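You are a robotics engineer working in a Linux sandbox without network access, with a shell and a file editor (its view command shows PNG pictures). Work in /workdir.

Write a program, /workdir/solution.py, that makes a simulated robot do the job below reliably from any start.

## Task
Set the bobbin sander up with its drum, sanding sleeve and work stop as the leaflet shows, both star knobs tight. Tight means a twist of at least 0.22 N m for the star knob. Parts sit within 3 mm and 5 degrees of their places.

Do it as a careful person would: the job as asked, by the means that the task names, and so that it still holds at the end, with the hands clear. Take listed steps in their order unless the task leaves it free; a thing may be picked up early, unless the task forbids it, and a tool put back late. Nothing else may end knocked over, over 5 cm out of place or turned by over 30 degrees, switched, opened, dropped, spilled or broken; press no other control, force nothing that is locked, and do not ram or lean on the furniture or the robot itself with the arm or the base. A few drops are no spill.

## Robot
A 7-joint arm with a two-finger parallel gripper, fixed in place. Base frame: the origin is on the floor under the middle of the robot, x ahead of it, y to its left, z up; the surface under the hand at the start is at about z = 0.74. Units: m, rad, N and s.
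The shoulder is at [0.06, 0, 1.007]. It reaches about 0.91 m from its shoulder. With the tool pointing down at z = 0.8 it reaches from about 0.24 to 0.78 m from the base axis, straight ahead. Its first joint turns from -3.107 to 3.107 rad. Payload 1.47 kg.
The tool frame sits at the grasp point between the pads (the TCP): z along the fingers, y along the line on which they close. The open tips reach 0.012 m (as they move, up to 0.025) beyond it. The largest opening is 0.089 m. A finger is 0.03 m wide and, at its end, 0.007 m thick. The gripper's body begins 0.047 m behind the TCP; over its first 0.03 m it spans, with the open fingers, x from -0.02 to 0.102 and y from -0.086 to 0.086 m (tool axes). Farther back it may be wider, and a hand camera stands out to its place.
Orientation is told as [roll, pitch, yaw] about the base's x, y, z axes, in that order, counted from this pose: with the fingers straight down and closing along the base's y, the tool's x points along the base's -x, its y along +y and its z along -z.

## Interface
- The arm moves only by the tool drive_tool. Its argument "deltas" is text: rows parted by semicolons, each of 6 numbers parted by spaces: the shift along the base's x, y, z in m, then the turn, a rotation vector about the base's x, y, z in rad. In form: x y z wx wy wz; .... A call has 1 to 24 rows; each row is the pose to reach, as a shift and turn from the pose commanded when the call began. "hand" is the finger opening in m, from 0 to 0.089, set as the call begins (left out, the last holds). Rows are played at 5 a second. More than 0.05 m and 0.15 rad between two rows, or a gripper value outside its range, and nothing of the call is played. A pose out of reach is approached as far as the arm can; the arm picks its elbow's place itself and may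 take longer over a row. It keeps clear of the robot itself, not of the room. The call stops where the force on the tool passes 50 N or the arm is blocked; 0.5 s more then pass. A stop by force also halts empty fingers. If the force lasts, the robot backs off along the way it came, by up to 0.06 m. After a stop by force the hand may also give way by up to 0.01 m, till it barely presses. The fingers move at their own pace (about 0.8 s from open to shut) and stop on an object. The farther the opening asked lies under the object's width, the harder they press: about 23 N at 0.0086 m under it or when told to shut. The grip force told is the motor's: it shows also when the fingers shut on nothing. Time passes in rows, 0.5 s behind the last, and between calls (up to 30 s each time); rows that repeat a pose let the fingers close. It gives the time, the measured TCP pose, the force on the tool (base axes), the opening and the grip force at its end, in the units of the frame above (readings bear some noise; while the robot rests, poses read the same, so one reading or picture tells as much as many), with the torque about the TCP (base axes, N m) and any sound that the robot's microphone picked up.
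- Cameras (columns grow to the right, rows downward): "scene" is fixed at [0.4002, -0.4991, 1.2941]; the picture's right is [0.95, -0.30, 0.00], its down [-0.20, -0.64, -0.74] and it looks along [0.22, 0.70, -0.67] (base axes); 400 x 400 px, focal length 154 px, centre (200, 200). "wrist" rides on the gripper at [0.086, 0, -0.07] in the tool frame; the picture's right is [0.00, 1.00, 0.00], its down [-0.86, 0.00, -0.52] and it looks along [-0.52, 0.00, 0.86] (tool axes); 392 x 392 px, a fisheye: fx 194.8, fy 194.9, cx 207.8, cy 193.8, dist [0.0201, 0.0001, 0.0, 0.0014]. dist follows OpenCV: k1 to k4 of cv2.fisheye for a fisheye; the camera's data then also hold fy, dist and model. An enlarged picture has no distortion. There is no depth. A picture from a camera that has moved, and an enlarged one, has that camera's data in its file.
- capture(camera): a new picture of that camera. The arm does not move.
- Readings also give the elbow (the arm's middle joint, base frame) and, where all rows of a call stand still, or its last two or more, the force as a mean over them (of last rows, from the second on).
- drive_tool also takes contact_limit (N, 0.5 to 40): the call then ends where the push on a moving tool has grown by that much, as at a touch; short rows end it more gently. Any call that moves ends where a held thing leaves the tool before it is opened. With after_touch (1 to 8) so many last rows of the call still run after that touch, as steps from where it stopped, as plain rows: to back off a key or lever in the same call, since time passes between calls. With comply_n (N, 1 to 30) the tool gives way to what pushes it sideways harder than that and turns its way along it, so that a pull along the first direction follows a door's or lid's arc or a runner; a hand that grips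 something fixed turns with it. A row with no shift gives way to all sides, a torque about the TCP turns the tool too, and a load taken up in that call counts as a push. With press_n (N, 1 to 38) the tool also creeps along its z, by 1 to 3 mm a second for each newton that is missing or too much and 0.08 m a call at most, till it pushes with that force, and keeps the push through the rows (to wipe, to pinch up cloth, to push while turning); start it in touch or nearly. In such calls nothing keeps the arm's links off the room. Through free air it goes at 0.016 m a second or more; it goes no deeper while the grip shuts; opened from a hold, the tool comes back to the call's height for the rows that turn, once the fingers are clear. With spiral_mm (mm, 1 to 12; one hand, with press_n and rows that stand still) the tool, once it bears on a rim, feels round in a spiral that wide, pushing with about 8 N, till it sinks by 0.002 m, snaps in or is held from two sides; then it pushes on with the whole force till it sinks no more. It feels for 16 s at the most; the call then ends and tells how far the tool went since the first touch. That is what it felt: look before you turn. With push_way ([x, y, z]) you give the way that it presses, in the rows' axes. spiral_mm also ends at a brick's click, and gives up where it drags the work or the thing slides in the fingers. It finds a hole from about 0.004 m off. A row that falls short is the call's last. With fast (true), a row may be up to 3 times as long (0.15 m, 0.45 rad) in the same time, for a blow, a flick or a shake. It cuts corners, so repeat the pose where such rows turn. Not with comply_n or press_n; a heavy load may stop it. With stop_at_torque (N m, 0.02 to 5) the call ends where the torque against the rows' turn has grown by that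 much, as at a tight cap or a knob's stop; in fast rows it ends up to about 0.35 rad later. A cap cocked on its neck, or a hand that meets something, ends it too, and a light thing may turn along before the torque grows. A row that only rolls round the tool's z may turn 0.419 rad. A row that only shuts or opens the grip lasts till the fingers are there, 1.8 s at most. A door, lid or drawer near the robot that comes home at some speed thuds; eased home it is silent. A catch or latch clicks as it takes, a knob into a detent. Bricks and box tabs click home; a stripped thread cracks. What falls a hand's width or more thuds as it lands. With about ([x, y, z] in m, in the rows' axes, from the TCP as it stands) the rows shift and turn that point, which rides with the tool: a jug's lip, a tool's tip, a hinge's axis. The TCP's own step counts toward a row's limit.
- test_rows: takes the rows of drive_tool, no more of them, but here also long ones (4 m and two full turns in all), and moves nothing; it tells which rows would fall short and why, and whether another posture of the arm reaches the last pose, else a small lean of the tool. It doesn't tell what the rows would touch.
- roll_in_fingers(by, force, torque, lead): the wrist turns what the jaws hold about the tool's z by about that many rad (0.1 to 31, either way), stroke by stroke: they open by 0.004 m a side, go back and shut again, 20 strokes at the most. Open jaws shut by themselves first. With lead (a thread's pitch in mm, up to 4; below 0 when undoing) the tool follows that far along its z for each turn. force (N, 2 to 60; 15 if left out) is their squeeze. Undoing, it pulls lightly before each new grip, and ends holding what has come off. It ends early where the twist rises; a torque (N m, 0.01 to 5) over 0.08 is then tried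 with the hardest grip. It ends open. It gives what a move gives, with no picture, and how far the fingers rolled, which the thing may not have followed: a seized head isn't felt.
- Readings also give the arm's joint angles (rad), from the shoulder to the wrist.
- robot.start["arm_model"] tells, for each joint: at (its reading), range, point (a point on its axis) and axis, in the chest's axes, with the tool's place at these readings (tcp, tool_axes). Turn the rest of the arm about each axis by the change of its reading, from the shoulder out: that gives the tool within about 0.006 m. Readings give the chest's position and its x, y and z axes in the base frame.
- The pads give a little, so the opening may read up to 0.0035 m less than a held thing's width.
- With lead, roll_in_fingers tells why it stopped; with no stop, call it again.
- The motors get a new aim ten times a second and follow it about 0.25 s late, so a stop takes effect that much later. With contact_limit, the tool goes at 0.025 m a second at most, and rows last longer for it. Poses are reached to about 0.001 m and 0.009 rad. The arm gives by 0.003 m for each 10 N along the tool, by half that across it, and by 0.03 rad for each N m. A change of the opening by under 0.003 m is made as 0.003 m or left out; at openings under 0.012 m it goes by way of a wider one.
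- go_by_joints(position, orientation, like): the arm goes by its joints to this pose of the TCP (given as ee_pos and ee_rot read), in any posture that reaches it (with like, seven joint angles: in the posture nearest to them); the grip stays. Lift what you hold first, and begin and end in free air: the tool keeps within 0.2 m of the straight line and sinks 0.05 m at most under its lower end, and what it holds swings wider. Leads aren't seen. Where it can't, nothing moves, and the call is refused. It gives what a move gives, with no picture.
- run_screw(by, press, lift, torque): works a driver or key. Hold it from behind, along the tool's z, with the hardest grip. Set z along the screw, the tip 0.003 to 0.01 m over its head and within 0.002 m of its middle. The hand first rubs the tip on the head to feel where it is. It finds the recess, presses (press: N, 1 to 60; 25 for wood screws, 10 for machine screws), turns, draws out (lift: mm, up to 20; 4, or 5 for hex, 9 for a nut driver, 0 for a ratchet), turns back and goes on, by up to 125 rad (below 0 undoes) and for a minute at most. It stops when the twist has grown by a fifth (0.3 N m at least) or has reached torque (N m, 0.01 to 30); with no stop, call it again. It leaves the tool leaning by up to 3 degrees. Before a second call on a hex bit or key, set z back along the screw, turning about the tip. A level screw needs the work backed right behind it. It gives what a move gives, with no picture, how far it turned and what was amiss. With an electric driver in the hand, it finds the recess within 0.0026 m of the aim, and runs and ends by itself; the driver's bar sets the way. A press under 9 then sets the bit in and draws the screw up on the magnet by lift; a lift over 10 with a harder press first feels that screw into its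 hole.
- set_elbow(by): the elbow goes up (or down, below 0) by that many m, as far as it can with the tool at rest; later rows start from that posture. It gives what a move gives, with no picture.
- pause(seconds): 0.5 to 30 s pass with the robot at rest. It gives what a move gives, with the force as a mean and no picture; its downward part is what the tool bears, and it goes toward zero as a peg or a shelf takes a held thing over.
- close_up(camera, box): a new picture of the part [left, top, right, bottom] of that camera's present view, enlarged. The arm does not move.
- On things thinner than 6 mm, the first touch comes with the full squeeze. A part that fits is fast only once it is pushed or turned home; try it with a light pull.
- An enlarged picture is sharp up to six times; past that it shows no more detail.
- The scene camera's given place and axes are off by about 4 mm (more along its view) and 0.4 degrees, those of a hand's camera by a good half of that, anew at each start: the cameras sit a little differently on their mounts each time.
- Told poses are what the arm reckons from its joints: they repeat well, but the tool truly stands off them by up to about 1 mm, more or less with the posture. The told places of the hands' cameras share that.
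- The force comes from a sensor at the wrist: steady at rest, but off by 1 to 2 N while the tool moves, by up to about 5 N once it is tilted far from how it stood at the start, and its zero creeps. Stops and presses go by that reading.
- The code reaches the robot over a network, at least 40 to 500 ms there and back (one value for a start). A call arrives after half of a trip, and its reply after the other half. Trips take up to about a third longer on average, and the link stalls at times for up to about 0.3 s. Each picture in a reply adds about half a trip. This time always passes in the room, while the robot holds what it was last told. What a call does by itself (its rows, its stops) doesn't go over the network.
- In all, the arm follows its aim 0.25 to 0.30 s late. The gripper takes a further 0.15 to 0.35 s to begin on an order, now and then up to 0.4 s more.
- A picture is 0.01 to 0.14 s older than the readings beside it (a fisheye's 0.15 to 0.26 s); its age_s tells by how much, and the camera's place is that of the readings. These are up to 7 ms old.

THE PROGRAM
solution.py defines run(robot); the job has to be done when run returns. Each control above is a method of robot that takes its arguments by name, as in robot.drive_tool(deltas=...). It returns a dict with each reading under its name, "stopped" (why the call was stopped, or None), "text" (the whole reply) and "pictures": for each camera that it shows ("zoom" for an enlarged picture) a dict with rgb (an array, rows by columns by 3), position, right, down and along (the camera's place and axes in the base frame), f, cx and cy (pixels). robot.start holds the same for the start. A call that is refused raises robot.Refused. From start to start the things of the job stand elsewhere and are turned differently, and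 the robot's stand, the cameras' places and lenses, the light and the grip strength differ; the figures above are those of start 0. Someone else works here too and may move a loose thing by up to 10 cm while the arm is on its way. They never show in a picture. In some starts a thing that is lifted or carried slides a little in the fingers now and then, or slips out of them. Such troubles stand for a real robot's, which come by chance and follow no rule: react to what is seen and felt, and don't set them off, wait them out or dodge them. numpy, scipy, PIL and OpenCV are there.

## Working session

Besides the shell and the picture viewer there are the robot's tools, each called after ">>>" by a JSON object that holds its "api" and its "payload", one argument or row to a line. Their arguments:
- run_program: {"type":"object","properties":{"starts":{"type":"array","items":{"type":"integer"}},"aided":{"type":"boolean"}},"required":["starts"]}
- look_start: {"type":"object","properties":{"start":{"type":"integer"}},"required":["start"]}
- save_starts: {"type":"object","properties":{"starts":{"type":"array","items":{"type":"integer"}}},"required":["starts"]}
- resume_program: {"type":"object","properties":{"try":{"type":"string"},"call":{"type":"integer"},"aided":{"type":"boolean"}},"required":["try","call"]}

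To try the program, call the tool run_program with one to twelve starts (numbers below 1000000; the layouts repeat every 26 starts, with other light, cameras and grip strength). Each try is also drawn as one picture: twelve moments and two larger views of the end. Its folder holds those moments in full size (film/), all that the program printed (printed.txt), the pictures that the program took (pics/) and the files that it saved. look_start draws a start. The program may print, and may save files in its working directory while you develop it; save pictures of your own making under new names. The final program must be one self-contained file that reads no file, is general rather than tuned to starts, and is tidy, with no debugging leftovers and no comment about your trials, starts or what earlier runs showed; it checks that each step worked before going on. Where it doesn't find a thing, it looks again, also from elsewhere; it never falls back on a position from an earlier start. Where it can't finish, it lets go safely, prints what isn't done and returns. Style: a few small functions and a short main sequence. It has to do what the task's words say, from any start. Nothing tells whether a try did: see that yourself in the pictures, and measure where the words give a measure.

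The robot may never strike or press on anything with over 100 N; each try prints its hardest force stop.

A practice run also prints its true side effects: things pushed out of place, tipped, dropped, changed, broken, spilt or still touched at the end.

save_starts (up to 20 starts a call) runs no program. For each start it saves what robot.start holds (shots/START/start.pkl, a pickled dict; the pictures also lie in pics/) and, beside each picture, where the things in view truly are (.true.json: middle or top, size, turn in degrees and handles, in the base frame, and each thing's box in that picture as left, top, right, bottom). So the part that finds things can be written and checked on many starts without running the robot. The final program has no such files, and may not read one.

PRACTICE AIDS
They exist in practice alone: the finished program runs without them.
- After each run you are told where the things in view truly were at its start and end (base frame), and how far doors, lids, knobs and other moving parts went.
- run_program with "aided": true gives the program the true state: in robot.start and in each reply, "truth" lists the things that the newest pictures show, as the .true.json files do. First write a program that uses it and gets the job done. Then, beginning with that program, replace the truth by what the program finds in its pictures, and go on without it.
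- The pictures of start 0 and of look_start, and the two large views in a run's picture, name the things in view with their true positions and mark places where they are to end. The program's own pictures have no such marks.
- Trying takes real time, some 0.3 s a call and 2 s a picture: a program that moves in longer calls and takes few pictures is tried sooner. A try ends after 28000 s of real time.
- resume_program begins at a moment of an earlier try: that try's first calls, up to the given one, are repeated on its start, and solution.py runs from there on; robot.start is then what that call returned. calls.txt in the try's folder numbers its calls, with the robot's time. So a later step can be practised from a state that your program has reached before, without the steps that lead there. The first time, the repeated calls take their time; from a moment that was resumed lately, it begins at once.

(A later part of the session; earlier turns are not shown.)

```bash
cd /workdir; ls; ls dev; wc -l dev/*.py; cat dev/build.sh
```

```text
__pycache__
dev
pics
runs
shots
solution.py
start0
a_core.py
b_sander.py
base0.py
build.sh
c_parts.py
d_bench.py
dbg.py
e_moves.py
ends.py
ex1.py
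ex10.py
ex11.py
ex12.py
ex13.py
ex14.py
ex15.py
ex2.py
ex3.py
ex4.py
ex5.py
ex6.py
ex7.py
ex8.py
ex9.py
expo.py
f_take.py
g_fit.py
lay.py
lg
lint.py
meas1.py
params.txt
pics.py
show.py
sm
syn.py
tl.py
tools.py
z_main.py
   354 dev/a_core.py
   146 dev/b_sander.py
    56 dev/base0.py
   144 dev/c_parts.py
   269 dev/d_bench.py
    49 dev/dbg.py
    95 dev/e_moves.py
     8 dev/ends.py
    26 dev/ex1.py
    23 dev/ex10.py
    23 dev/ex11.py
    28 dev/ex12.py
     5 dev/ex13.py
    36 dev/ex14.py
    35 dev/ex15.py
    27 dev/ex2.py
    29 dev/ex3.py
    72 dev/ex4.py
    10 dev/ex5.py
    16 dev/ex6.py
    33 dev/ex7.py
    32 dev/ex8.py
    26 dev/ex9.py
    24 dev/expo.py
   325 dev/f_take.py
   256 dev/g_fit.py
    32 dev/lay.py
    20 dev/lint.py
    37 dev/meas1.py
     9 dev/pics.py
     9 dev/show.py
    61 dev/syn.py
    70 dev/tl.py
    12 dev/tools.py
    19 dev/z_main.py
  2416 total
#!/bin/bash
# build.sh [final] : joins the pieces into solution.py
cd /workdir/dev
if [ "$1" = final ]; then cat [a-y]_*.py z_main.py | grep -v '  #D$' | python3 -c "
import re,sys
s=sys.stdin.read()
s=re.sub(r'\n+(# -{20})',r'\n\n\n\1',s); s=re.sub(r'\n{4,}','\n\n\n',s)
sys.stdout.write(s.rstrip()+'\n')" > ../solution.py
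else cat [a-y]_*.py dbg.py ${1:-z_main.py} > ../solution.py; fi
python3 -m py_compile ../solution.py && wc -l ../solution.py
```

```bash
cd /workdir; cat dev/f_take.py
```

```text
# ---------------------------------------------------------------- looking round

def lookout(sander, side):
    """A pose from which the camera overlooks the bench to one side of the sander."""
    return arm_pose(0.46, bearing(apply(sander, (0, side, 0))), 1.06, lean=0.45)


def survey(arm):
    """Finds the sander, calibrates the arm and its camera on it, and takes stock of the bench."""
    for angle in (0.35, 0.9, -0.2, 0.6, 0.1):
        arm.go_home(angle)
        views = [arm.look()]
        table = table_colour(arm.wide)
        sander = spot_sander(arm.wide, table)
        if sander is None:
            continue
        above = sander[:3, 3] + 0.19 * UP
        poses = [hand_pose(above, bearing(above) + facing, lean)
                 for facing, lean in ((0, 0.7), (1, 0), (2, 0), (0, 0), (-2, 0), (-1, 0))]
        for pose in poses + [lookout(sander, side) for side in (-0.3, 0.0, 0.27)]:
            arm.move(within_reach(pose))
            views.append(arm.look())
        fit = calibrate(views, table)
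        if fit:
            arm.errors, sander = fit
            bench = Bench(table, sander, views[-3:])
            for index in (-2, -3, -1):
                bench.update(views[index], bench.spot(views[index])[0])
            return bench
    raise Trouble("the sander is not seen clearly")


def close_look(arm, bench, part, pose):
    """A resting part's pose from an enlarged picture, and how well it fits. It lies level on the nearest surface
    under it, unless the picture clearly shows it to lean."""
    view = arm.zoom(apply(pose, 1.15 * part.points))
    pose, quality = settle(view, part, pose)
    if part is KNOB and quality < 0.6:
        other, sure = likeliest(view, colour_map(view, bench.table, part.colour), part, bench.supports(part))
        pose = other if sure else pose
    gaps = apply(pose, part.points)[:, 2].min() - heights_at(bench.ground(part), apply(pose, part.bulk))
    height = pose[2, 3] - min(gaps, key=abs)
    level, quality = refine(view, part, along_sight(view, pose, [height])[0], resting_doubt(part, pose, 0.002))
    if quality < (0.45 if part is KNOB else 0.83):
        tilted = pose
        for _ in range(2):
            tilted, better = leaning((arm.wide, view), part, tilted, (0, 0.01, 0.02))
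        sunk = max(0, TABLE_Z - apply(tilted, part.points)[:, 2].min())
        if better > max(0.7, quality + 0.15) and sunk < 0.008:
            return along_sight(view, tilted, [tilted[2, 3] + sunk])[0], better
    return along_sight(view, level, [height])[0], quality


def take_stock(arm, bench):
    """Takes in what the last look shows, and gives that. While a part is missing, all that may be it is enlarged."""
    seen, guessed = bench.spot(arm.wide)
    bench.update(arm.wide, seen)
    for part, pose in guessed:
        if len(bench.known(part)) < bench.left(part):
            pose, quality = close_look(arm, bench, part, pose)
            D("guess", part, pose, quality)  #D
            if quality > 0.7:
                seen.append(Thing(part, pose))
                bench.update(arm.wide, seen)
    return seen


def find(arm, bench, part):
    """The nearest loose part of this kind, or one that has fallen onto the sander and is in the way there. If none
    is known, the arm looks round for one."""
    for side in (-0.3, 0.27, 0.0, -0.55, 0.5, None):
        if bench.known(part):
            return min(bench.known(part), key=lambda one: distance(one.pose, arm.pose) - on_plate(one.pose[:3, 3]))
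        if side is None:
            raise Trouble(f"no {part.name} is seen")
        travel(arm, bench, lookout(bench.sander, side))
        arm.look()
        take_stock(arm, bench)


# ---------------------------------------------------------------- taking a part

# The width between the pads and the opening asked for the grip (the sleeve has to stay round); then, the best first:
# the openings for the approach, the points to grip in the part's frame, how far the pads' lowest corner goes under
# them, and the leans of the hand.
Handling = namedtuple("Handling", "width shut openings points depths leans")
HANDLING = {
    WASHER: Handling(0.054, 0.043, (0.068, 0.061), [(0, 0, 0)], (0.008, 0.002), (0.7, 0.9, 0.35, 0)),
    RING: Handling(0.0175, 0.0065, (0.034, 0.026), [(0, 0.0375, 0), (0, -0.0375, 0)], (0.002,), (0.8, 0.9, 0.35, 0)),
    DRUM: Handling(0.048, 0.039, (0.07, 0.056), [(0, 0, 0.031)], (0.015,), (0, 0.35, 0.7, 0.9, -0.7)),
    SLEEVE: Handling(0.054, 0.05, (0.074, 0.062), [(0, 0, 0.031)], (0.015,), (0, 0.35, 0.7, 0.9, -0.7)),
    KNOB: Handling(0.035, 0.024, (0.056, 0.045), [(0, 0, 0.006)], (0.008,), (0, 0.35, 0.7, 0.9)),
    STOP: Handling(0.038, 0.027, (0.058, 0.045), [(x, 0, 0) for x in (0, -0.025, -0.055, 0.03, 0.055)],
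                   (0.007, -0.001), (0.7, 0.35, 0.9, 0)),
}
# More holds for toppled parts, each by its lean and by where the point to grip then lies in tool axes.
RIGHTING = {KNOB: ((1.1, (0, 0, 0.018)), (1.5, (0, 0, 0.016)), (-0.6, (0, 0, 0.019)), (-2.2, (-0.013, 0, 0.02))),
            DRUM: ((1.5, (0.031, 0, 0.01)),), SLEEVE: ((1.5, (0.031, 0, 0.01)),)}
Grip = namedtuple("Grip", "hand part opening")


def pad_point(width, lean, depth):
    """The point in tool axes that lies midway across the pads, `depth` above their lowest corner."""
    sine = abs(np.sin(lean))
    run = min(0.016, depth / (2 * sine + 1e-9))
    return np.array([np.sign(lean) * (run - 0.016), 0, tip_reach(width) - (depth - run * sine) / np.cos(lean)])


def remoteness(points):
    """How far these points lie outside the belt round the arm in which the hand can take things in any way."""
    return np.maximum(np.abs(radius_of(points) - 0.54) - 0.12, 0)


def holds(part, spot):
    """The ways to hold a part at this spot, as (cost, the hand's pose in the part's frame). A work stop that lies
    crosswise and far off is only reached with the hand rolled."""
    way = HANDLING[part]
    rolls = (0, 0.15, -0.15, 0.3, -0.3, 0.45, -0.45) if part is STOP and remoteness(spot) > 0.05 else (0,)
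    for point, depth, lean, roll in product(way.points, way.depths, way.leans, rolls):
        hand = hand_pose((0, 0, 0), 0, lean, roll)
        hand[:3, 3] = point + 0.022 * abs(roll) * UP - apply(hand, pad_point(way.width, lean, depth))
        yield 0.7 * way.leans.index(lean) + 3 * way.depths.index(depth) + 20 * abs(point[0]) + 8 * abs(roll), hand
    for lean, between in RIGHTING.get(part, ()):
        hand = hand_pose((0, 0, 0), 0, lean)
        yield 2 + abs(lean), shifted(hand, way.points[0] - apply(hand, between))


def yaws(period):
    return [frame(turn=yaw * UP) for yaw in np.arange(0, 2 * np.pi - 0.01, period or np.pi / 18)]


def on_edge(thing):
    """Whether this is the work stop lying on its narrow side."""
    return thing.part is STOP and abs(thing.pose[2, 2]) < 0.8


def choose_hold(bench, thing, step):
    """The best grip for taking a thing, or None; if possible one in which it can be fitted without a regrip."""
    if on_edge(thing):
        return None
    part, pose = thing
    way = HANDLING[part]
    room = Room(bench.relief(bench.others(thing)), apply(pose, part.points)[:, 2].min())
    at_sander = step.room(bench, bench.others(thing))
    ends = [pose, pose @ frame(turn=(np.pi, 0, 0))] if part in (DRUM, SLEEVE) else [pose]
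    sides = [end @ yaw for end in ends for yaw in yaws(part.period if abs(pose[2, 2]) > 0.8 else 0)]
    sides = [side for side in sides if abs(side[2, 1]) < min(abs(other[2, 1]) for other in sides) + 0.12]
    choices = []
    for cost, hold in holds(part, pose[:3, 3]):
        fitting = step.release(bench, at_sander, hold)
        cost += min(fitting[0], 3) if fitting else 6
        for side, opening in product(sides, way.openings):
            grip = Grip(side @ hold, side, opening)
            tried = sum(np.abs(grip.hand - hand).max() < 0.25 and distance(grip.hand, hand) < 0.01
                        for hand in bench.failed_grips)
            total = cost + 1.5 * way.openings.index(opening) + 3 * tried
            choices.append((total, grip.hand, hand_points(way.width, opening), grip))
    best = room.best(choices)
    L("    hold", part.name, *([round(best[0], 2), arm_terms(best[1]), best[3][2:], round(reach_margin(best[1]), 3)] if best else ["NONE"]))  #D
    return best and best[3]


def over(bench, pose):
    """The pose from which the hand goes down to this one; its fingers are free to open and shut there."""
    heights = np.maximum(widened(bench.relief(bench.fitted), 0.008), FREE_HEIGHT)
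    return within_reach(raised(pose, max(0.04, 0.005 - headroom(heights, apply(pose, hand_points(0, OPEN / 2, OPEN))))))


def vantage(bench, thing, step):
    """A pose from which a loose part is seen well; if possible, the one over its grip. A knob is seen from straight
    above, since at a slant it looks the same whether it stands or lies."""
    grip, spot = thing.part is not KNOB and choose_hold(bench, thing, step), thing.pose[:3, 3]
    if grip and arm_terms(grip.hand)[4] > -0.3:
        return over(bench, grip.hand)
    poses = [over(bench, hand_pose(spot, bearing(spot) + facing, 0.6)) for facing in np.linspace(-2.4, 2.4, 9)]
    best = Room(bench.relief(bench.fitted)).best([(0, pose, hand_points(OPEN)) for pose in poses])
    return best[1] if best else raised(poses[4], 0.1)


def approach(arm, bench, step):
    """Brings the open hand over a loose part and measures where the part lies."""
    part = step.part
    for _ in range(6):
        thing = find(arm, bench, part)
        travel(arm, bench, vantage(bench, thing, step))
        arm.look()
        seen = [new for new in take_stock(arm, bench) if new.part is part and distance(new.pose, thing.pose) < 0.035]
        pose, quality = close_look(arm, bench, part, (seen[0] if seen else thing).pose)
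        D("close" if seen else "unseen", part, pose, quality)  #D
        if quality > (0.45 if seen else 0.7):
            return Thing(part, pose)
        bench.forget(thing)
    raise Trouble(f"the {part.name} is not seen clearly")


def choose_drag(bench, thing):
    """The pose in which the shut fingers touch a part's top, and a short way that leads it to a better spot or tips
    it onto its face."""
    points, plate = apply(thing.pose, thing.part.bulk), bench.sander[2, 3]
    clearance = bench.clearance(bench.others(thing), plate if points[:, 2].min() > plate - 0.002 else TABLE_Z)

    def merit(way):
        gaps = np.minimum(lookup(clearance, cells(points + np.outer((0.5, 1), way)[:, None])), 0.03)
        return 2 * gaps.mean() - 0.5 * np.mean(gaps < 0.002) - remoteness(thing.pose[:3, 3] + way)

    top = np.r_[apply(thing.pose, HANDLING[thing.part].points[0])[:2], points[:, 2].max()]
    ways, touches = circle(0.03, count=24), ((0, 0), (0.7, 0), (0.95, 0), (0, 0.3))
    if on_edge(thing):
        ways, touches = np.outer((0.03, -0.03), thing.pose[:3, 2] * (1, 1, 0)), ((0.7, 0.25), (0.95, 0.25))
    room, way, choices = Room(bench.relief(bench.others(thing))), max(ways, key=merit), []
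    for facing, (lean, ahead) in product(np.arange(24) * np.pi / 12, touches):
        hand = hand_pose((0, 0, 0), facing, lean)
        hand[:3, 3] = top + ahead * way + 0.003 * UP - apply(hand, pad_point(0, lean, 0))
        choices.append((lean + 4 * ahead + room.strain(shifted(hand, way), hand_points(0)), hand, hand_points(0)))
    best = room.best(choices)
    if best is None:
        raise Trouble(f"the hand cannot get at the {thing.part.name}")
    return raised(best[1], -0.003), way


def drag_clear(arm, bench, thing):
    """Presses the shut fingers on a part that cannot be gripped as it lies, and draws it clear."""
    touch, way = choose_drag(bench, thing)
    L("    drag", arm_terms(touch), way)  #D
    travel(arm, bench, over(bench, touch))
    arm.set_fingers(0)
    arm.follow([raised(touch, 0.013), raised(touch, -0.005)], step=0.01, contact_limit=4)
    if distance(arm.pose, touch) > 0.015:
        raise Trouble(f"the fingers touched something over the {thing.part.name}")
    arm.move(shifted(arm.pose, way), step=0.003, press_n=6, push_way=[0, 0, -1])
    arm.move(raised(arm.pose, 0.02))


def straddle(arm, bench, part, grip):
    """Lowers the open fingers round a part, and measures from there where it lies."""
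    above = over(bench, grip.hand)
    if distance(arm.pose, above) > 0.01 or np.linalg.norm(turn_between(arm.pose, above)) > 0.1:
        travel(arm, bench, above)
    arm.set_fingers(grip.opening)
    arm.follow([within_reach(raised(grip.hand, 0.04)), grip.hand], contact_limit=4)
    if distance(arm.pose, grip.hand) > 0.003:
        raise Trouble(f"the fingers touched something beside the {part.name}")
    arm.look()
    pose, quality = close_look(arm, bench, part, grip.part)
    D("between", part, pose, quality)  #D
    if quality < 0.45:
        raise Trouble(f"the {part.name} is not seen between the fingers")
    return Thing(part, pose)


def reach_for(arm, bench, step):
    """Centres the open fingers on a loose part, anew if it lies otherwise than it seemed to; gives the grip. A part
    that can't be got at is drawn clear instead."""
    thing = approach(arm, bench, step)
    while len(bench.failed_grips) < 3:
        bench.forget(thing)
        bench.loose.append(thing)
        grip = choose_hold(bench, thing, step)
        if grip is None:
            break
        bench.failed_grips.append(grip.hand)
        thing = straddle(arm, bench, step.part, grip)
        turn, shift = (thing.pose - grip.part)[:3, 2:].T
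        if np.linalg.norm(shift * (1, 1, 0.5)) < 0.005 and np.linalg.norm(turn) < (0.4 if step.part is KNOB else 0.15):
            arm.move(shifted(grip.hand, shift * (1, 1, 0)), contact_limit=4)
            return grip
    bench.failed_grips.clear()
    drag_clear(arm, bench, thing)
    raise Trouble(f"the {step.part.name} had to be drawn clear")


def take(arm, bench, step):
    """Grips and lifts a loose part."""
    part, way = step.part, HANDLING[step.part]
    grip = reach_for(arm, bench, step)
    arm.set_fingers(way.shut)
    if not max(way.shut + 0.0015, way.width - 0.005) < arm.width < way.width + 0.007:
        arm.set_fingers(grip.opening)
        raise Trouble(f"the fingers did not close on the {part.name}")
    bench.failed_grips.clear()
    bench.forget(Thing(part, grip.part))
    arm.load, arm.hold = part, inverse(grip.part) @ grip.hand
    if arm.move(within_reach(raised(arm.pose, 0.014)), step=0.007):
        raise Trouble(f"the {part.name} was not lifted")


def release(arm):
    """Opens the fingers just enough to let go."""
    arm.set_fingers(min(arm.width + 0.009, OPEN))


def leads_on(bench, step, rest, hold):
    """Whether a part that is set down in this pose stands, or else can be taken in another hold."""
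    if rest[2, 2] > 0.8:
        return True
    grip = choose_hold(bench, Thing(step.part, rest), step)
    return grip and np.linalg.norm(turn_between(inverse(grip.part) @ grip.hand, hold)) > 0.3


def set_down(arm, bench, step):
    """Stands the held part on a free spot where the hand can take it in any way; if the hold does not allow that,
    the part is laid on its side."""
    part, things = step.part, bench.loose + bench.fitted
    merit = (np.minimum(lookup(bench.clearance(things), cells(SPOTS)), 0.11) - remoteness(SPOTS)
             - 0.25 * np.abs(radius_of(SPOTS) - 0.5) - 0.1 * np.linalg.norm(SPOTS - arm.position, axis=1))
    room, choices = Room(bench.relief(things)), []
    for yaw, tilt in product(yaws(0), {KNOB: (0, 0.17, 0.57, -1.6), STOP: (0,)}.get(part, part.tilts)):
        rest = yaw @ frame(turn=(0, tilt, 0))
        rest[:3, 3] = SPOTS[merit.argmax()] - apply(rest, part.points)[:, 2].min() * UP
        hand = raised(rest @ arm.hold, 0.004)
        strain = room.strain(hand, hand_points(arm.width)) + 2 * (swing_margin(hand) < 0)
        choices.append((40 * abs(tilt) + strain, rest))
    rests = [rest for cost, rest in sorted(choices, key=lambda choice: choice[0]) if cost < np.inf]
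    if not rests:
        raise Trouble(f"there is no room to set the {part.name} down")
    rest = next((rest for rest in rests if leads_on(bench, step, rest, arm.hold)), rests[0])
    travel(arm, bench, raised(rest @ arm.hold, 0.016))
    L("    setdown", arm_terms(rest @ arm.hold), rest[2, 2], rest[:3, 3]); T(arm)  #D
    arm.move(raised(rest @ arm.hold, -0.008), step=0.003, contact_limit=2)
    T(arm)  #D
    release(arm)
    T(arm)  #D
    bench.loose.append(Thing(part, rest))
```

```bash
cd /workdir; cat dev/a_core.py dev/b_sander.py
```

```text
"""Sets up the bobbin sander in the leaflet's order, guided by the wrist camera and the force sensor.

The arm finds the sander and calibrates itself on the plate's corner screws. Each part is then found by its colour
and outline, gripped, measured in the fingers, lowered over its post by feel and checked on its seat; the knobs are
screwed down to a set twist. After a mishap the step starts again from a fresh look.
"""
from collections import namedtuple
from contextlib import suppress
from functools import lru_cache
from itertools import product

import cv2
import numpy as np
from scipy.optimize import least_squares
from scipy.spatial.transform import Rotation

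TABLE_Z = 0.74
SHOULDER = np.array([0.06, 0.0, 1.007])
DOWN = np.diag([-1.0, 1.0, -1.0])
UP = np.array([0.0, 0.0, 1.0])
OPEN = 0.089


class Trouble(Exception):
    """A step did not work out."""


# A picture that shows too little can also make the arithmetic on it fail.
MISHAPS = (Trouble, ValueError, IndexError, cv2.error)


# ---------------------------------------------------------------- geometry

def frame(position=(0, 0, 0), turn=(0, 0, 0)):
    """A pose as a 4 x 4 matrix, from a position and a rotation vector or matrix."""
    pose = np.eye(4)
    pose[:3, :3] = turn if np.ndim(turn) == 2 else Rotation.from_rotvec(turn).as_matrix()
    pose[:3, 3] = position
    return pose


def apply(pose, points):
    return np.asarray(points, float) @ pose[:3, :3].T + pose[:3, 3]


def apply_all(poses, points):
    return np.einsum("kij,nj->kni", poses[:, :3, :3], points) + poses[:, None, :3, 3]


def inverse(pose):
    return np.linalg.inv(pose)


def shifted(pose, shift):
    return frame(shift) @ pose


def raised(pose, height):
    return shifted(pose, height * UP)


def nudged(pose, change):
    """A pose shifted and turned about its own origin by six numbers in the room's axes."""
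    return frame(pose[:3, 3] + change[:3], Rotation.from_rotvec(change[3:]).as_matrix() @ pose[:3, :3])


def turn_between(start, goal):
    return Rotation.from_matrix(goal[:3, :3] @ start[:3, :3].T).as_rotvec()


def distance(one, other):
    return np.linalg.norm(one[:3, 3] - other[:3, 3])


def wrap(angle):
    return (angle + np.pi) % (2 * np.pi) - np.pi


def bearing(point):
    return np.arctan2(point[1] - SHOULDER[1], point[0] - SHOULDER[0])


def radius_of(points):
    """How far points lie from the upright axis through the shoulder."""
    return np.linalg.norm((points - SHOULDER)[..., :2], axis=-1)


def hand_pose(position, facing, lean=0.0, roll=0.0):
    """The tool pointing down with its camera on the side `facing`; the fingers lean to that side."""
    return frame(position, Rotation.from_euler("xyz", [roll, lean, facing + np.pi]).as_matrix() @ DOWN)


def arm_terms(pose):
    """A hand's pose as the arm has it: radius, bearing, height, facing counted from the bearing, lean and roll."""
    roll, lean, yaw = Rotation.from_matrix(pose[:3, :3] @ DOWN).as_euler("xyz")
    angle = bearing(pose[:3, 3])
    return np.array([radius_of(pose[:3, 3]), angle, pose[2, 3], wrap(yaw + np.pi - angle), lean, roll])


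def arm_pose(radius, angle, height, facing=0.0, lean=0.0, roll=0.0):
    position = (SHOULDER[0] + radius * np.cos(angle), SHOULDER[1] + radius * np.sin(angle), height)
    return hand_pose(position, angle + facing, lean, roll)


def circle(radius, z=0.0, count=48):
    angles = np.linspace(0, 2 * np.pi, count, endpoint=False)
    return np.c_[radius * np.cos(angles), radius * np.sin(angles), np.full(count, z)]


def grid(*axes):
    return np.stack(np.meshgrid(*axes, indexing="ij"), -1).reshape(-1, len(axes))


# ---------------------------------------------------------------- the hand's shape, in tool axes

def tip_reach(width):
    """How far the pads reach beyond the TCP; they swing forward on their links as they close."""
    return np.sqrt(0.055 ** 2 - (width / 2 - 0.009) ** 2) - 0.03


def hand_boxes(width):
    """The fingers and the gripper's body as boxes, each given by two corners."""
    tip, half = tip_reach(width), width / 2
    finger = np.array([[[-0.016, half, tip - 0.041], [0.016, half + 0.007, tip]],
                       [[-0.009, half + 0.006, tip - 0.05], [0.009, half + 0.014, tip - 0.007]],
                       [[-0.014, half - 0.001, tip - 0.056], [0.014, half + 0.018, tip - 0.038]],
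                       [[-0.014, 0.6 * half + 0.002, -0.06], [0.014, half + 0.018, tip - 0.056]],
                       [[-0.007, half, -0.085], [0.007, 0.06 + 0.3 * width, tip - 0.055]]])
    body = [[[-0.025, -0.053, -0.08], [0.025, 0.053, -0.047]], [[-0.036, -0.053, -0.15], [0.036, 0.053, -0.08]]]
    return np.concatenate([finger, np.sort(finger * (1, -1, 1), axis=1), body])


@lru_cache(maxsize=64)
def hand_points(*widths):
    """Points on the hand at these openings, on its camera and on the wrist behind it."""
    extras = [[[-0.053, -0.03, -0.12], [-0.03, 0.03, -0.082]], [[0.075, -0.018, -0.092], [0.108, 0.018, -0.057]],
              [[0.03, -0.012, -0.12], [0.08, 0.012, -0.085]], [[-0.042, -0.042, -0.26], [0.042, 0.042, -0.15]]]
    boxes = np.unique(np.concatenate([hand_boxes(width) for width in widths] + [extras]), axis=0)
    points = []
    for low, high in boxes:
        spacing = 0.008 if high[2] > -0.1 else 0.02
        block = grid(*(np.linspace(a, b, int((b - a) / spacing) + 2) for a, b in zip(low, high)))
        points.append(block[np.any((block == low) | (block == high), axis=1)])
    return np.concatenate(points)


def joint_motions(model, reading):
    """For each joint, how a small turn of it shifts and turns all that lies beyond it, in the room's axes."""
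    link, motions = frame(reading["chest position"]), []
    for point, axis, at, angle in zip(model["point"], model["axis"], model["at"], reading["joint angles"]):
        way = link[:3, :3] @ axis
        motions.append(np.r_[np.cross(apply(link, point), way), way])
        link = link @ frame(point, np.multiply(axis, angle - at)) @ inverse(frame(point))
    return np.array(motions)


def corrected(told, motions, zeros):
    """The true pose for one that the arm reckons from joints whose zeros are off."""
    return frame(*np.split(zeros @ motions, 2)) @ told


def wrist_of(pose, flipped=False):
    """Where the wrist joint lies: behind the flange and off the tool's axis, toward the shoulder unless flipped."""
    flange = apply(pose, (0, 0, -0.247))
    aside = np.cross(pose[:3, 2], np.cross(SHOULDER - flange, pose[:3, 2]))
    return flange + (-0.076 if flipped else 0.076) * aside / np.linalg.norm(aside)


def arm_points(pose, points):
    """Where these points of the hand lie in the room, along with the underside of the wrist."""
    wrist = wrist_of(pose)
    return np.r_[apply(pose, points), wrist + circle(0.05, -0.035, 16), wrist + circle(0.025, -0.055, 8)]


def reach_margin(pose, flipped=False):
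    """By how much the wrist stays short of the arm's full stretch."""
    return 0.6488 - np.linalg.norm(wrist_of(pose, flipped) - SHOULDER)


def body_margin(pose):
    """By how much the wrist stays clear of the robot's own body."""
    return radius_of(wrist_of(pose)) - 0.155


def swing_margin(pose):
    """By how much the tool's axis stays off the posture in which four joints line up and a loaded arm swings."""
    return radius_of(apply(pose, (0, 0, -0.785))) - 0.1


def within_reach(pose):
    """The pose, drawn toward the shoulder if it is out of reach, and away from it if it is too near."""
    outward = (pose[:3, 3] - SHOULDER) * (1, 1, 0)
    while reach_margin(pose) < 0.004:
        pose = shifted(pose, -0.003 * outward)
    while body_margin(pose) < 0:
        pose = shifted(pose, 0.01 * outward)
    return pose


# ---------------------------------------------------------------- pictures

def lookup(image, pixels):
    """The values of an image at pixel positions of any shape; 0 outside it."""
    count = pixels.size // 2
    flat = np.zeros(((count // 4096 + 1) * 4096, 2), np.float32)
    flat[:count] = pixels.reshape(-1, 2) - 0.5
    values = cv2.remap(image, flat.reshape(-1, 4096, 2), None, cv2.INTER_LINEAR)
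    return values.reshape(len(flat), -1)[:count].reshape(pixels.shape[:-1] + image.shape[2:])


class View:
    """A picture of the wrist camera, with the camera's and the hand's poses."""

    def __init__(self, picture, arm):
        self.rgb = picture["rgb"].astype(np.float32)
        axes = np.array([picture["right"], picture["down"], picture["along"]]).T
        self.told = frame(picture["position"], Rotation.from_matrix(axes).as_matrix())
        self.told_hand, self.motions, self.width = arm.told, arm.motions, arm.width
        self.correct(arm.errors)
        self.focal = np.array([picture["f"], picture.get("fy", picture["f"])])
        self.centre = np.array([picture["cx"], picture["cy"]])
        self.dist = picture["dist"] if picture.get("model") == "fisheye" else None

    def correct(self, errors):
        """Allows for the errors of the joints' seven zeros and of the camera's mount."""
        self.hand = corrected(self.told_hand, self.motions, errors[:7])
        self.pose = corrected(self.told, self.motions, errors[:7]) @ frame(errors[7:10], errors[10:13])

    @property
    def eye(self):
        return self.pose[:3, 3]

    def project(self, points):
        local = (np.asarray(points, float) - self.eye) @ self.pose[:3, :3]
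        if self.dist is None:
            return local[..., :2] / np.maximum(local[..., 2:], 1e-4) * self.focal + self.centre
        across = np.hypot(local[..., 0], local[..., 1]) + 1e-12
        angle = np.arctan2(across, local[..., 2])
        bent = angle * np.polyval([*self.dist[::-1], 1], angle ** 2)
        return local[..., :2] * (bent / across)[..., None] * self.focal + self.centre

    def sample(self, image, points):
        return lookup(image, self.project(points))

    def shows(self, points):
        """Which points lie in the picture and clear of the hand's outline."""
        pixels = self.project(points)
        clear = np.all((pixels > 3) & (pixels < len(self.rgb) - 3), axis=-1)
        if self.dist is not None:
            clear &= np.linalg.norm(pixels - self.centre, axis=-1) < 1.05 * self.focal[0]
        eye = apply(inverse(self.hand), self.eye)
        rays = apply(inverse(self.hand), points) - eye + 1e-12
        for low, high in hand_boxes(self.width):
            near, far = (low - 0.001 - eye) / rays, (high + 0.001 - eye) / rays
            clear &= np.maximum(np.minimum(near, far).max(-1), 0) > np.maximum(near, far).min(-1)
        return clear


# ---------------------------------------------------------------- the arm

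class Arm:
    """The robot's controls in terms of poses, with the newest readings. While it holds a part, `load` is that part
    and `hold` the hand's pose in the part's frame."""

    def __init__(self, robot):
        self.robot = robot
        self.errors = np.zeros(13)
        self.load = self.hold = self.wide = None
        self.asked = OPEN
        self.read(robot.start)

    def read(self, reading):
        self.reading, self.width = reading, reading["grip_width"]
        self.told = frame(reading["ee_pos"], Rotation.from_euler("xyz", reading["ee_rot"]).as_matrix() @ DOWN)
        self.motions = joint_motions(self.robot.start["arm_model"], reading)

    @property
    def pose(self):
        return corrected(self.told, self.motions, self.errors[:7])

    @property
    def position(self):
        return self.pose[:3, 3]

    def ask(self, control, **arguments):
        try:
            return getattr(self.robot, control)(**arguments)
        except self.robot.Refused as refusal:
            raise Trouble(f"the robot refused a call: {refusal}")

    def call(self, control, **arguments):
        """Runs a control that gives readings; tells why it was stopped, or None."""
        self.read(self.ask(control, **arguments))
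        stopped = self.reading["stopped"]
        if self.load and (self.width < self.asked + 0.0012 or "left the tool" in (stopped or "")):
            part, self.load = self.load, None
            raise Trouble(f"the {part.name} slipped out of the fingers")
        return stopped

    def drive(self, rows, **options):
        text = "; ".join(" ".join(f"{value:.5f}" for value in row) for row in rows)
        return self.call("drive_tool", deltas=text, **options)

    def follow(self, poses, step=0.035, **options):
        """Goes through these poses in straight lines; tells why it stopped short, or None."""
        path, last = [], self.pose
        for pose in poses:
            way = np.r_[pose[:3, 3] - last[:3, 3], turn_between(last, pose)]
            count = int(max(np.linalg.norm(way[:3]) / step, np.linalg.norm(way[3:]) / 0.13)) + 1
            path += [nudged(last, way * (row + 1) / count) for row in range(count)]
            last = pose
        while path:
            here = self.pose
            rows = [np.r_[pose[:3, 3] - here[:3, 3], turn_between(here, pose)] for pose in path[:20]]
            stopped = self.drive(rows, **options)
            if stopped or distance(self.pose, path[len(rows) - 1]) > 0.01:
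                return stopped or "it fell short"
            path = path[20:]

    def move(self, goal, **options):
        return self.follow([goal], **options)

    def go_home(self, angle):
        """Goes by the joints to a high pose at this bearing, in the arm's plain posture."""
        pose = arm_pose(0.42, angle, 1.1, lean=0.35)
        self.call("go_by_joints", position=pose[:3, 3].tolist(), like=[angle, -0.5, 0, 2.2, 0, 1.1, 0],
                  orientation=Rotation.from_matrix(pose[:3, :3] @ DOWN).as_euler("xyz").tolist())

    def set_fingers(self, width):
        self.load, self.asked = None, width
        self.drive([np.zeros(6)] * 6, hand=width)

    def rest(self):
        """Waits until the arm has come to rest."""
        for _ in range(6):
            before = self.pose
            self.call("pause", seconds=0.5)
            if distance(before, self.pose) < 0.00025 and np.linalg.norm(turn_between(before, self.pose)) < 0.0025:
                break

    def look(self):
        self.rest()
        self.wide = View(self.ask("capture", camera="wrist")["pictures"]["wrist"], self)
        return self.wide

    def zoom(self, points):
        """An enlarged picture of what the last look showed around these points."""
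        pixels = self.wide.project(points)
        middle, half = (pixels.min(0) + pixels.max(0)) / 2, np.maximum(np.ptp(pixels, axis=0) / 2 + 4, 50)
        box = np.clip(np.r_[middle - half, middle + half], 0, len(self.wide.rgb))
        picture = self.ask("close_up", camera="wrist", box=[int(round(edge)) for edge in box])
        return View(picture["pictures"]["zoom"], self)


# ---------------------------------------------------------------- colours

def table_colour(view):
    """The usual colour of the table top in this view: the most common one within the arm's reach."""
    radius, angle = grid(np.arange(0.3, 0.75, 0.015), np.arange(-0.7, 1.4, 0.03)).T
    spots = np.c_[SHOULDER[0] + radius * np.cos(angle), radius * np.sin(angle), np.full(len(angle), TABLE_Z)]
    colours = view.sample(view.rgb, spots)
    colours = colours[colours.min(1) > 70]
    tint = np.log(colours[:, ::2] / colours[:, 1:2])
    votes = [np.sum(np.abs(tint - one).max(1) < 0.025) for one in tint[::8]]
    return np.median(colours[np.abs(tint - tint[::8][np.argmax(votes)]).max(1) < 0.035], axis=0)


def ramp(value, off, on):
    return np.clip((value - off) / (on - off), 0, 1)


def colour_map(view, table, colour):
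    """How much each pixel looks like this colour, from 0 to 1, judged against the table's colour."""
    logs = np.log(cv2.GaussianBlur(view.rgb, (0, 0), 0.6) / table + 0.03).astype(np.float32)
    light, red, blue = np.exp(logs[..., 1]), logs[..., 0] - logs[..., 1], logs[..., 2] - logs[..., 1]
    if colour == "green":
        return ramp(red, -0.18, -0.3)
    if colour == "plate":
        return ramp(blue - red, 0.1, 0.18) * ramp(light, 0.25, 0.35) * ramp(red, -0.3, -0.2)
    if colour == "red":
        return ramp(red, 0.4, 0.6) * ramp(blue, -0.14, -0.06)
    if colour == "brown":
        return ramp(red - blue, 0.14, 0.26) * ramp(light, 0.66, 0.52) * ramp(red, 0.7, 0.55)
    if colour == "wood":
        glare = ramp(view.rgb[..., 0], 245, 254)
        return ramp(red - blue + 0.1 * glare, 0.14, 0.26) * ramp(light, 0.22, 0.36) * ramp(red, 0.36, 0.28)
    if colour == "black":
        return ramp(light - 0.8 * np.clip(blue, 0, 0.2), 0.56, 0.42) * ramp(np.abs(red + 0.03), 0.24, 0.16)
    if colour == "steel":
        return ramp(blue - red, -0.02, 0.05) * ramp(light, 0.2, 0.3) * ramp(red, -0.28, -0.18)
    if colour == "paper":
        return ramp(blue - red, 0.05, 0.11) * ramp(light, 0.7, 0.9)
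    return ramp(np.abs(blue - red + 0.03), 0.14, 0.1) * ramp(light, 0.5, 0.65) * ramp(np.abs(red), 0.16, 0.1)


# ---------------------------------------------------------------- the sander
# Its frame lies on the spindle's axis in the top of the plate, x to the back and y toward the stud.

PLATE_HEIGHT = 0.026
PLATE_HALF = np.array([0.11, 0.145])
PLATE = grid(*(np.linspace(-half, half, 9) for half in PLATE_HALF), [0.0])
SCREWS = grid([-0.098, 0.098], [-0.133, 0.133], [0.0])
HOLE_SPACING = 0.076
SPINDLE_TIP = np.array([0.0, 0.0, 0.101])
STUD_TIP = np.array([-HOLE_SPACING / 2, 0.1, 0.037])
PIN_TIP = np.array([HOLE_SPACING / 2, 0.1, 0.016])


def spot_sander(view, table):
    """The rough pose of the sander from its green well and grey plate; None if it is not in view."""
    green, plate = colour_map(view, table, "green"), colour_map(view, table, "plate")
    spots = grid(np.arange(-0.1, 0.9, 0.004), np.arange(-0.6, 0.8, 0.004), [TABLE_Z + PLATE_HEIGHT])
    well = np.r_[circle(0.02, count=8), circle(0.04, count=16)]
    score = (view.sample(green, spots[:, None] + well).mean(1)
             * view.sample(plate, spots[:, None] + circle(0.055, count=16)).mean(1))
    if score.max() < 0.3:
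        return None
    centre = spots[score > 0.9 * score.max()].mean(0)
    rim = np.r_[grid([-1, 1], np.linspace(-1, 1, 15), [0]), grid(np.linspace(-1, 1, 11), [-1, 1], [0])]

    def match(pose):
        inner, outer = (view.sample(plate, apply(pose, rim * np.r_[PLATE_HALF + gap, 0])).mean()
                        for gap in (-0.005, 0.008))
        return inner - outer

    return max((frame(centre, (bearing(centre) + yaw) * UP) for yaw in np.arange(-1.57, 1.57, 0.015)), key=match)


def find_screws(view, sander, reach=0.006):
    """The corner screws that the view shows near their expected places, as (screw, ray in camera axes)."""
    cell = 0.0004
    steps = np.arange(-17, 18) * cell
    disc = ramp(np.hypot(*np.meshgrid(steps, steps)), 0.0036, 0.0048).astype(np.float32)
    half = 17 + int(reach / cell)
    steps = np.arange(-half, half + 1) * cell
    found = []
    for screw in SCREWS:
        patch = view.sample(view.rgb, apply(sander, screw + grid(steps, steps, [0.0]))).mean(1)
        score = cv2.matchTemplate(patch.reshape(len(steps), -1), disc, cv2.TM_CCOEFF_NORMED)
        i, j = np.unravel_index(score.argmax(), score.shape)
        if score[i, j] > 0.72 and 0 < min(i, j) and max(i, j) < len(score) - 1:
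            peak = np.array([i + summit(*score[i - 1:i + 2, j]), j + summit(*score[i, j - 1:j + 2])])
            spot = apply(sander, screw + np.r_[(peak - len(score) // 2) * cell, 0])
            found.append((screw, apply(inverse(view.pose), spot)))
    return found


def summit(before, peak, after):
    """Where a parabola through three equally spaced values peaks, counted from the middle one."""
    return 0.5 * (before - after) / np.minimum(before - 2 * peak + after, -1e-9)


def screw_misses(camera, sander, screws):
    """By how many millimetres the camera's rays pass the screws."""
    misses = []
    for screw, ray in screws:
        local = apply(inverse(camera) @ sander, screw)
        misses.extend(1000 * np.cross(local, ray / np.linalg.norm(ray)))
    return misses


def calibrate(views, table):
    """Fits the errors of the arm and its camera, and the sander's pose, to the screws in several views; None if too
    few are seen."""
    guesses = [guess for guess in (spot_sander(view, table) for view in views[::2]) if guess is not None]
    rough = max(guesses, key=lambda guess: sum(len(find_screws(view, guess, 0.014)) for view in views))
    usual = np.r_[[0.002] * 7, [0.003] * 3, [0.008] * 3]

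    def adopt(x):
        for view in views:
            view.correct(x[:13])
        return nudged(rough, np.r_[x[13:15], 0, 0, 0, x[15]])

    def misses(x, sightings):
        sander = adopt(x)
        seen = [screw_misses(view.pose, sander, screws) for view, screws in zip(views, sightings)]
        return np.r_[np.concatenate(seen) / 0.3, x[:13] / usual]

    x = np.zeros(16)
    for reach in (0.014, 0.007, 0.004):
        sander = adopt(x)
        sightings = [find_screws(view, sander, reach) for view in views]
        if sum(len(screws) >= 2 for screws in sightings) < 4:
            return None
        x = least_squares(misses, x, x_scale=0.001, loss="soft_l1", args=(sightings,)).x
    return x[:13], adopt(x)


def sander_in(view, sander):
    """The sander's pose as one view has it, which takes out the arm's own errors in this posture."""
    screws = find_screws(view, sander)

    def misses(x):
        return np.r_[np.array(screw_misses(view.pose, nudged(sander, np.r_[x[:3], 0, 0, x[3]]), screws)) / 0.2,
                     x / (0.001, 0.001, 0.0005, 0.004)]

    x = least_squares(misses, np.zeros(4), x_scale=0.001, loss="soft_l1").x
    return nudged(sander, np.r_[x[:3], 0, 0, x[3]])
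```

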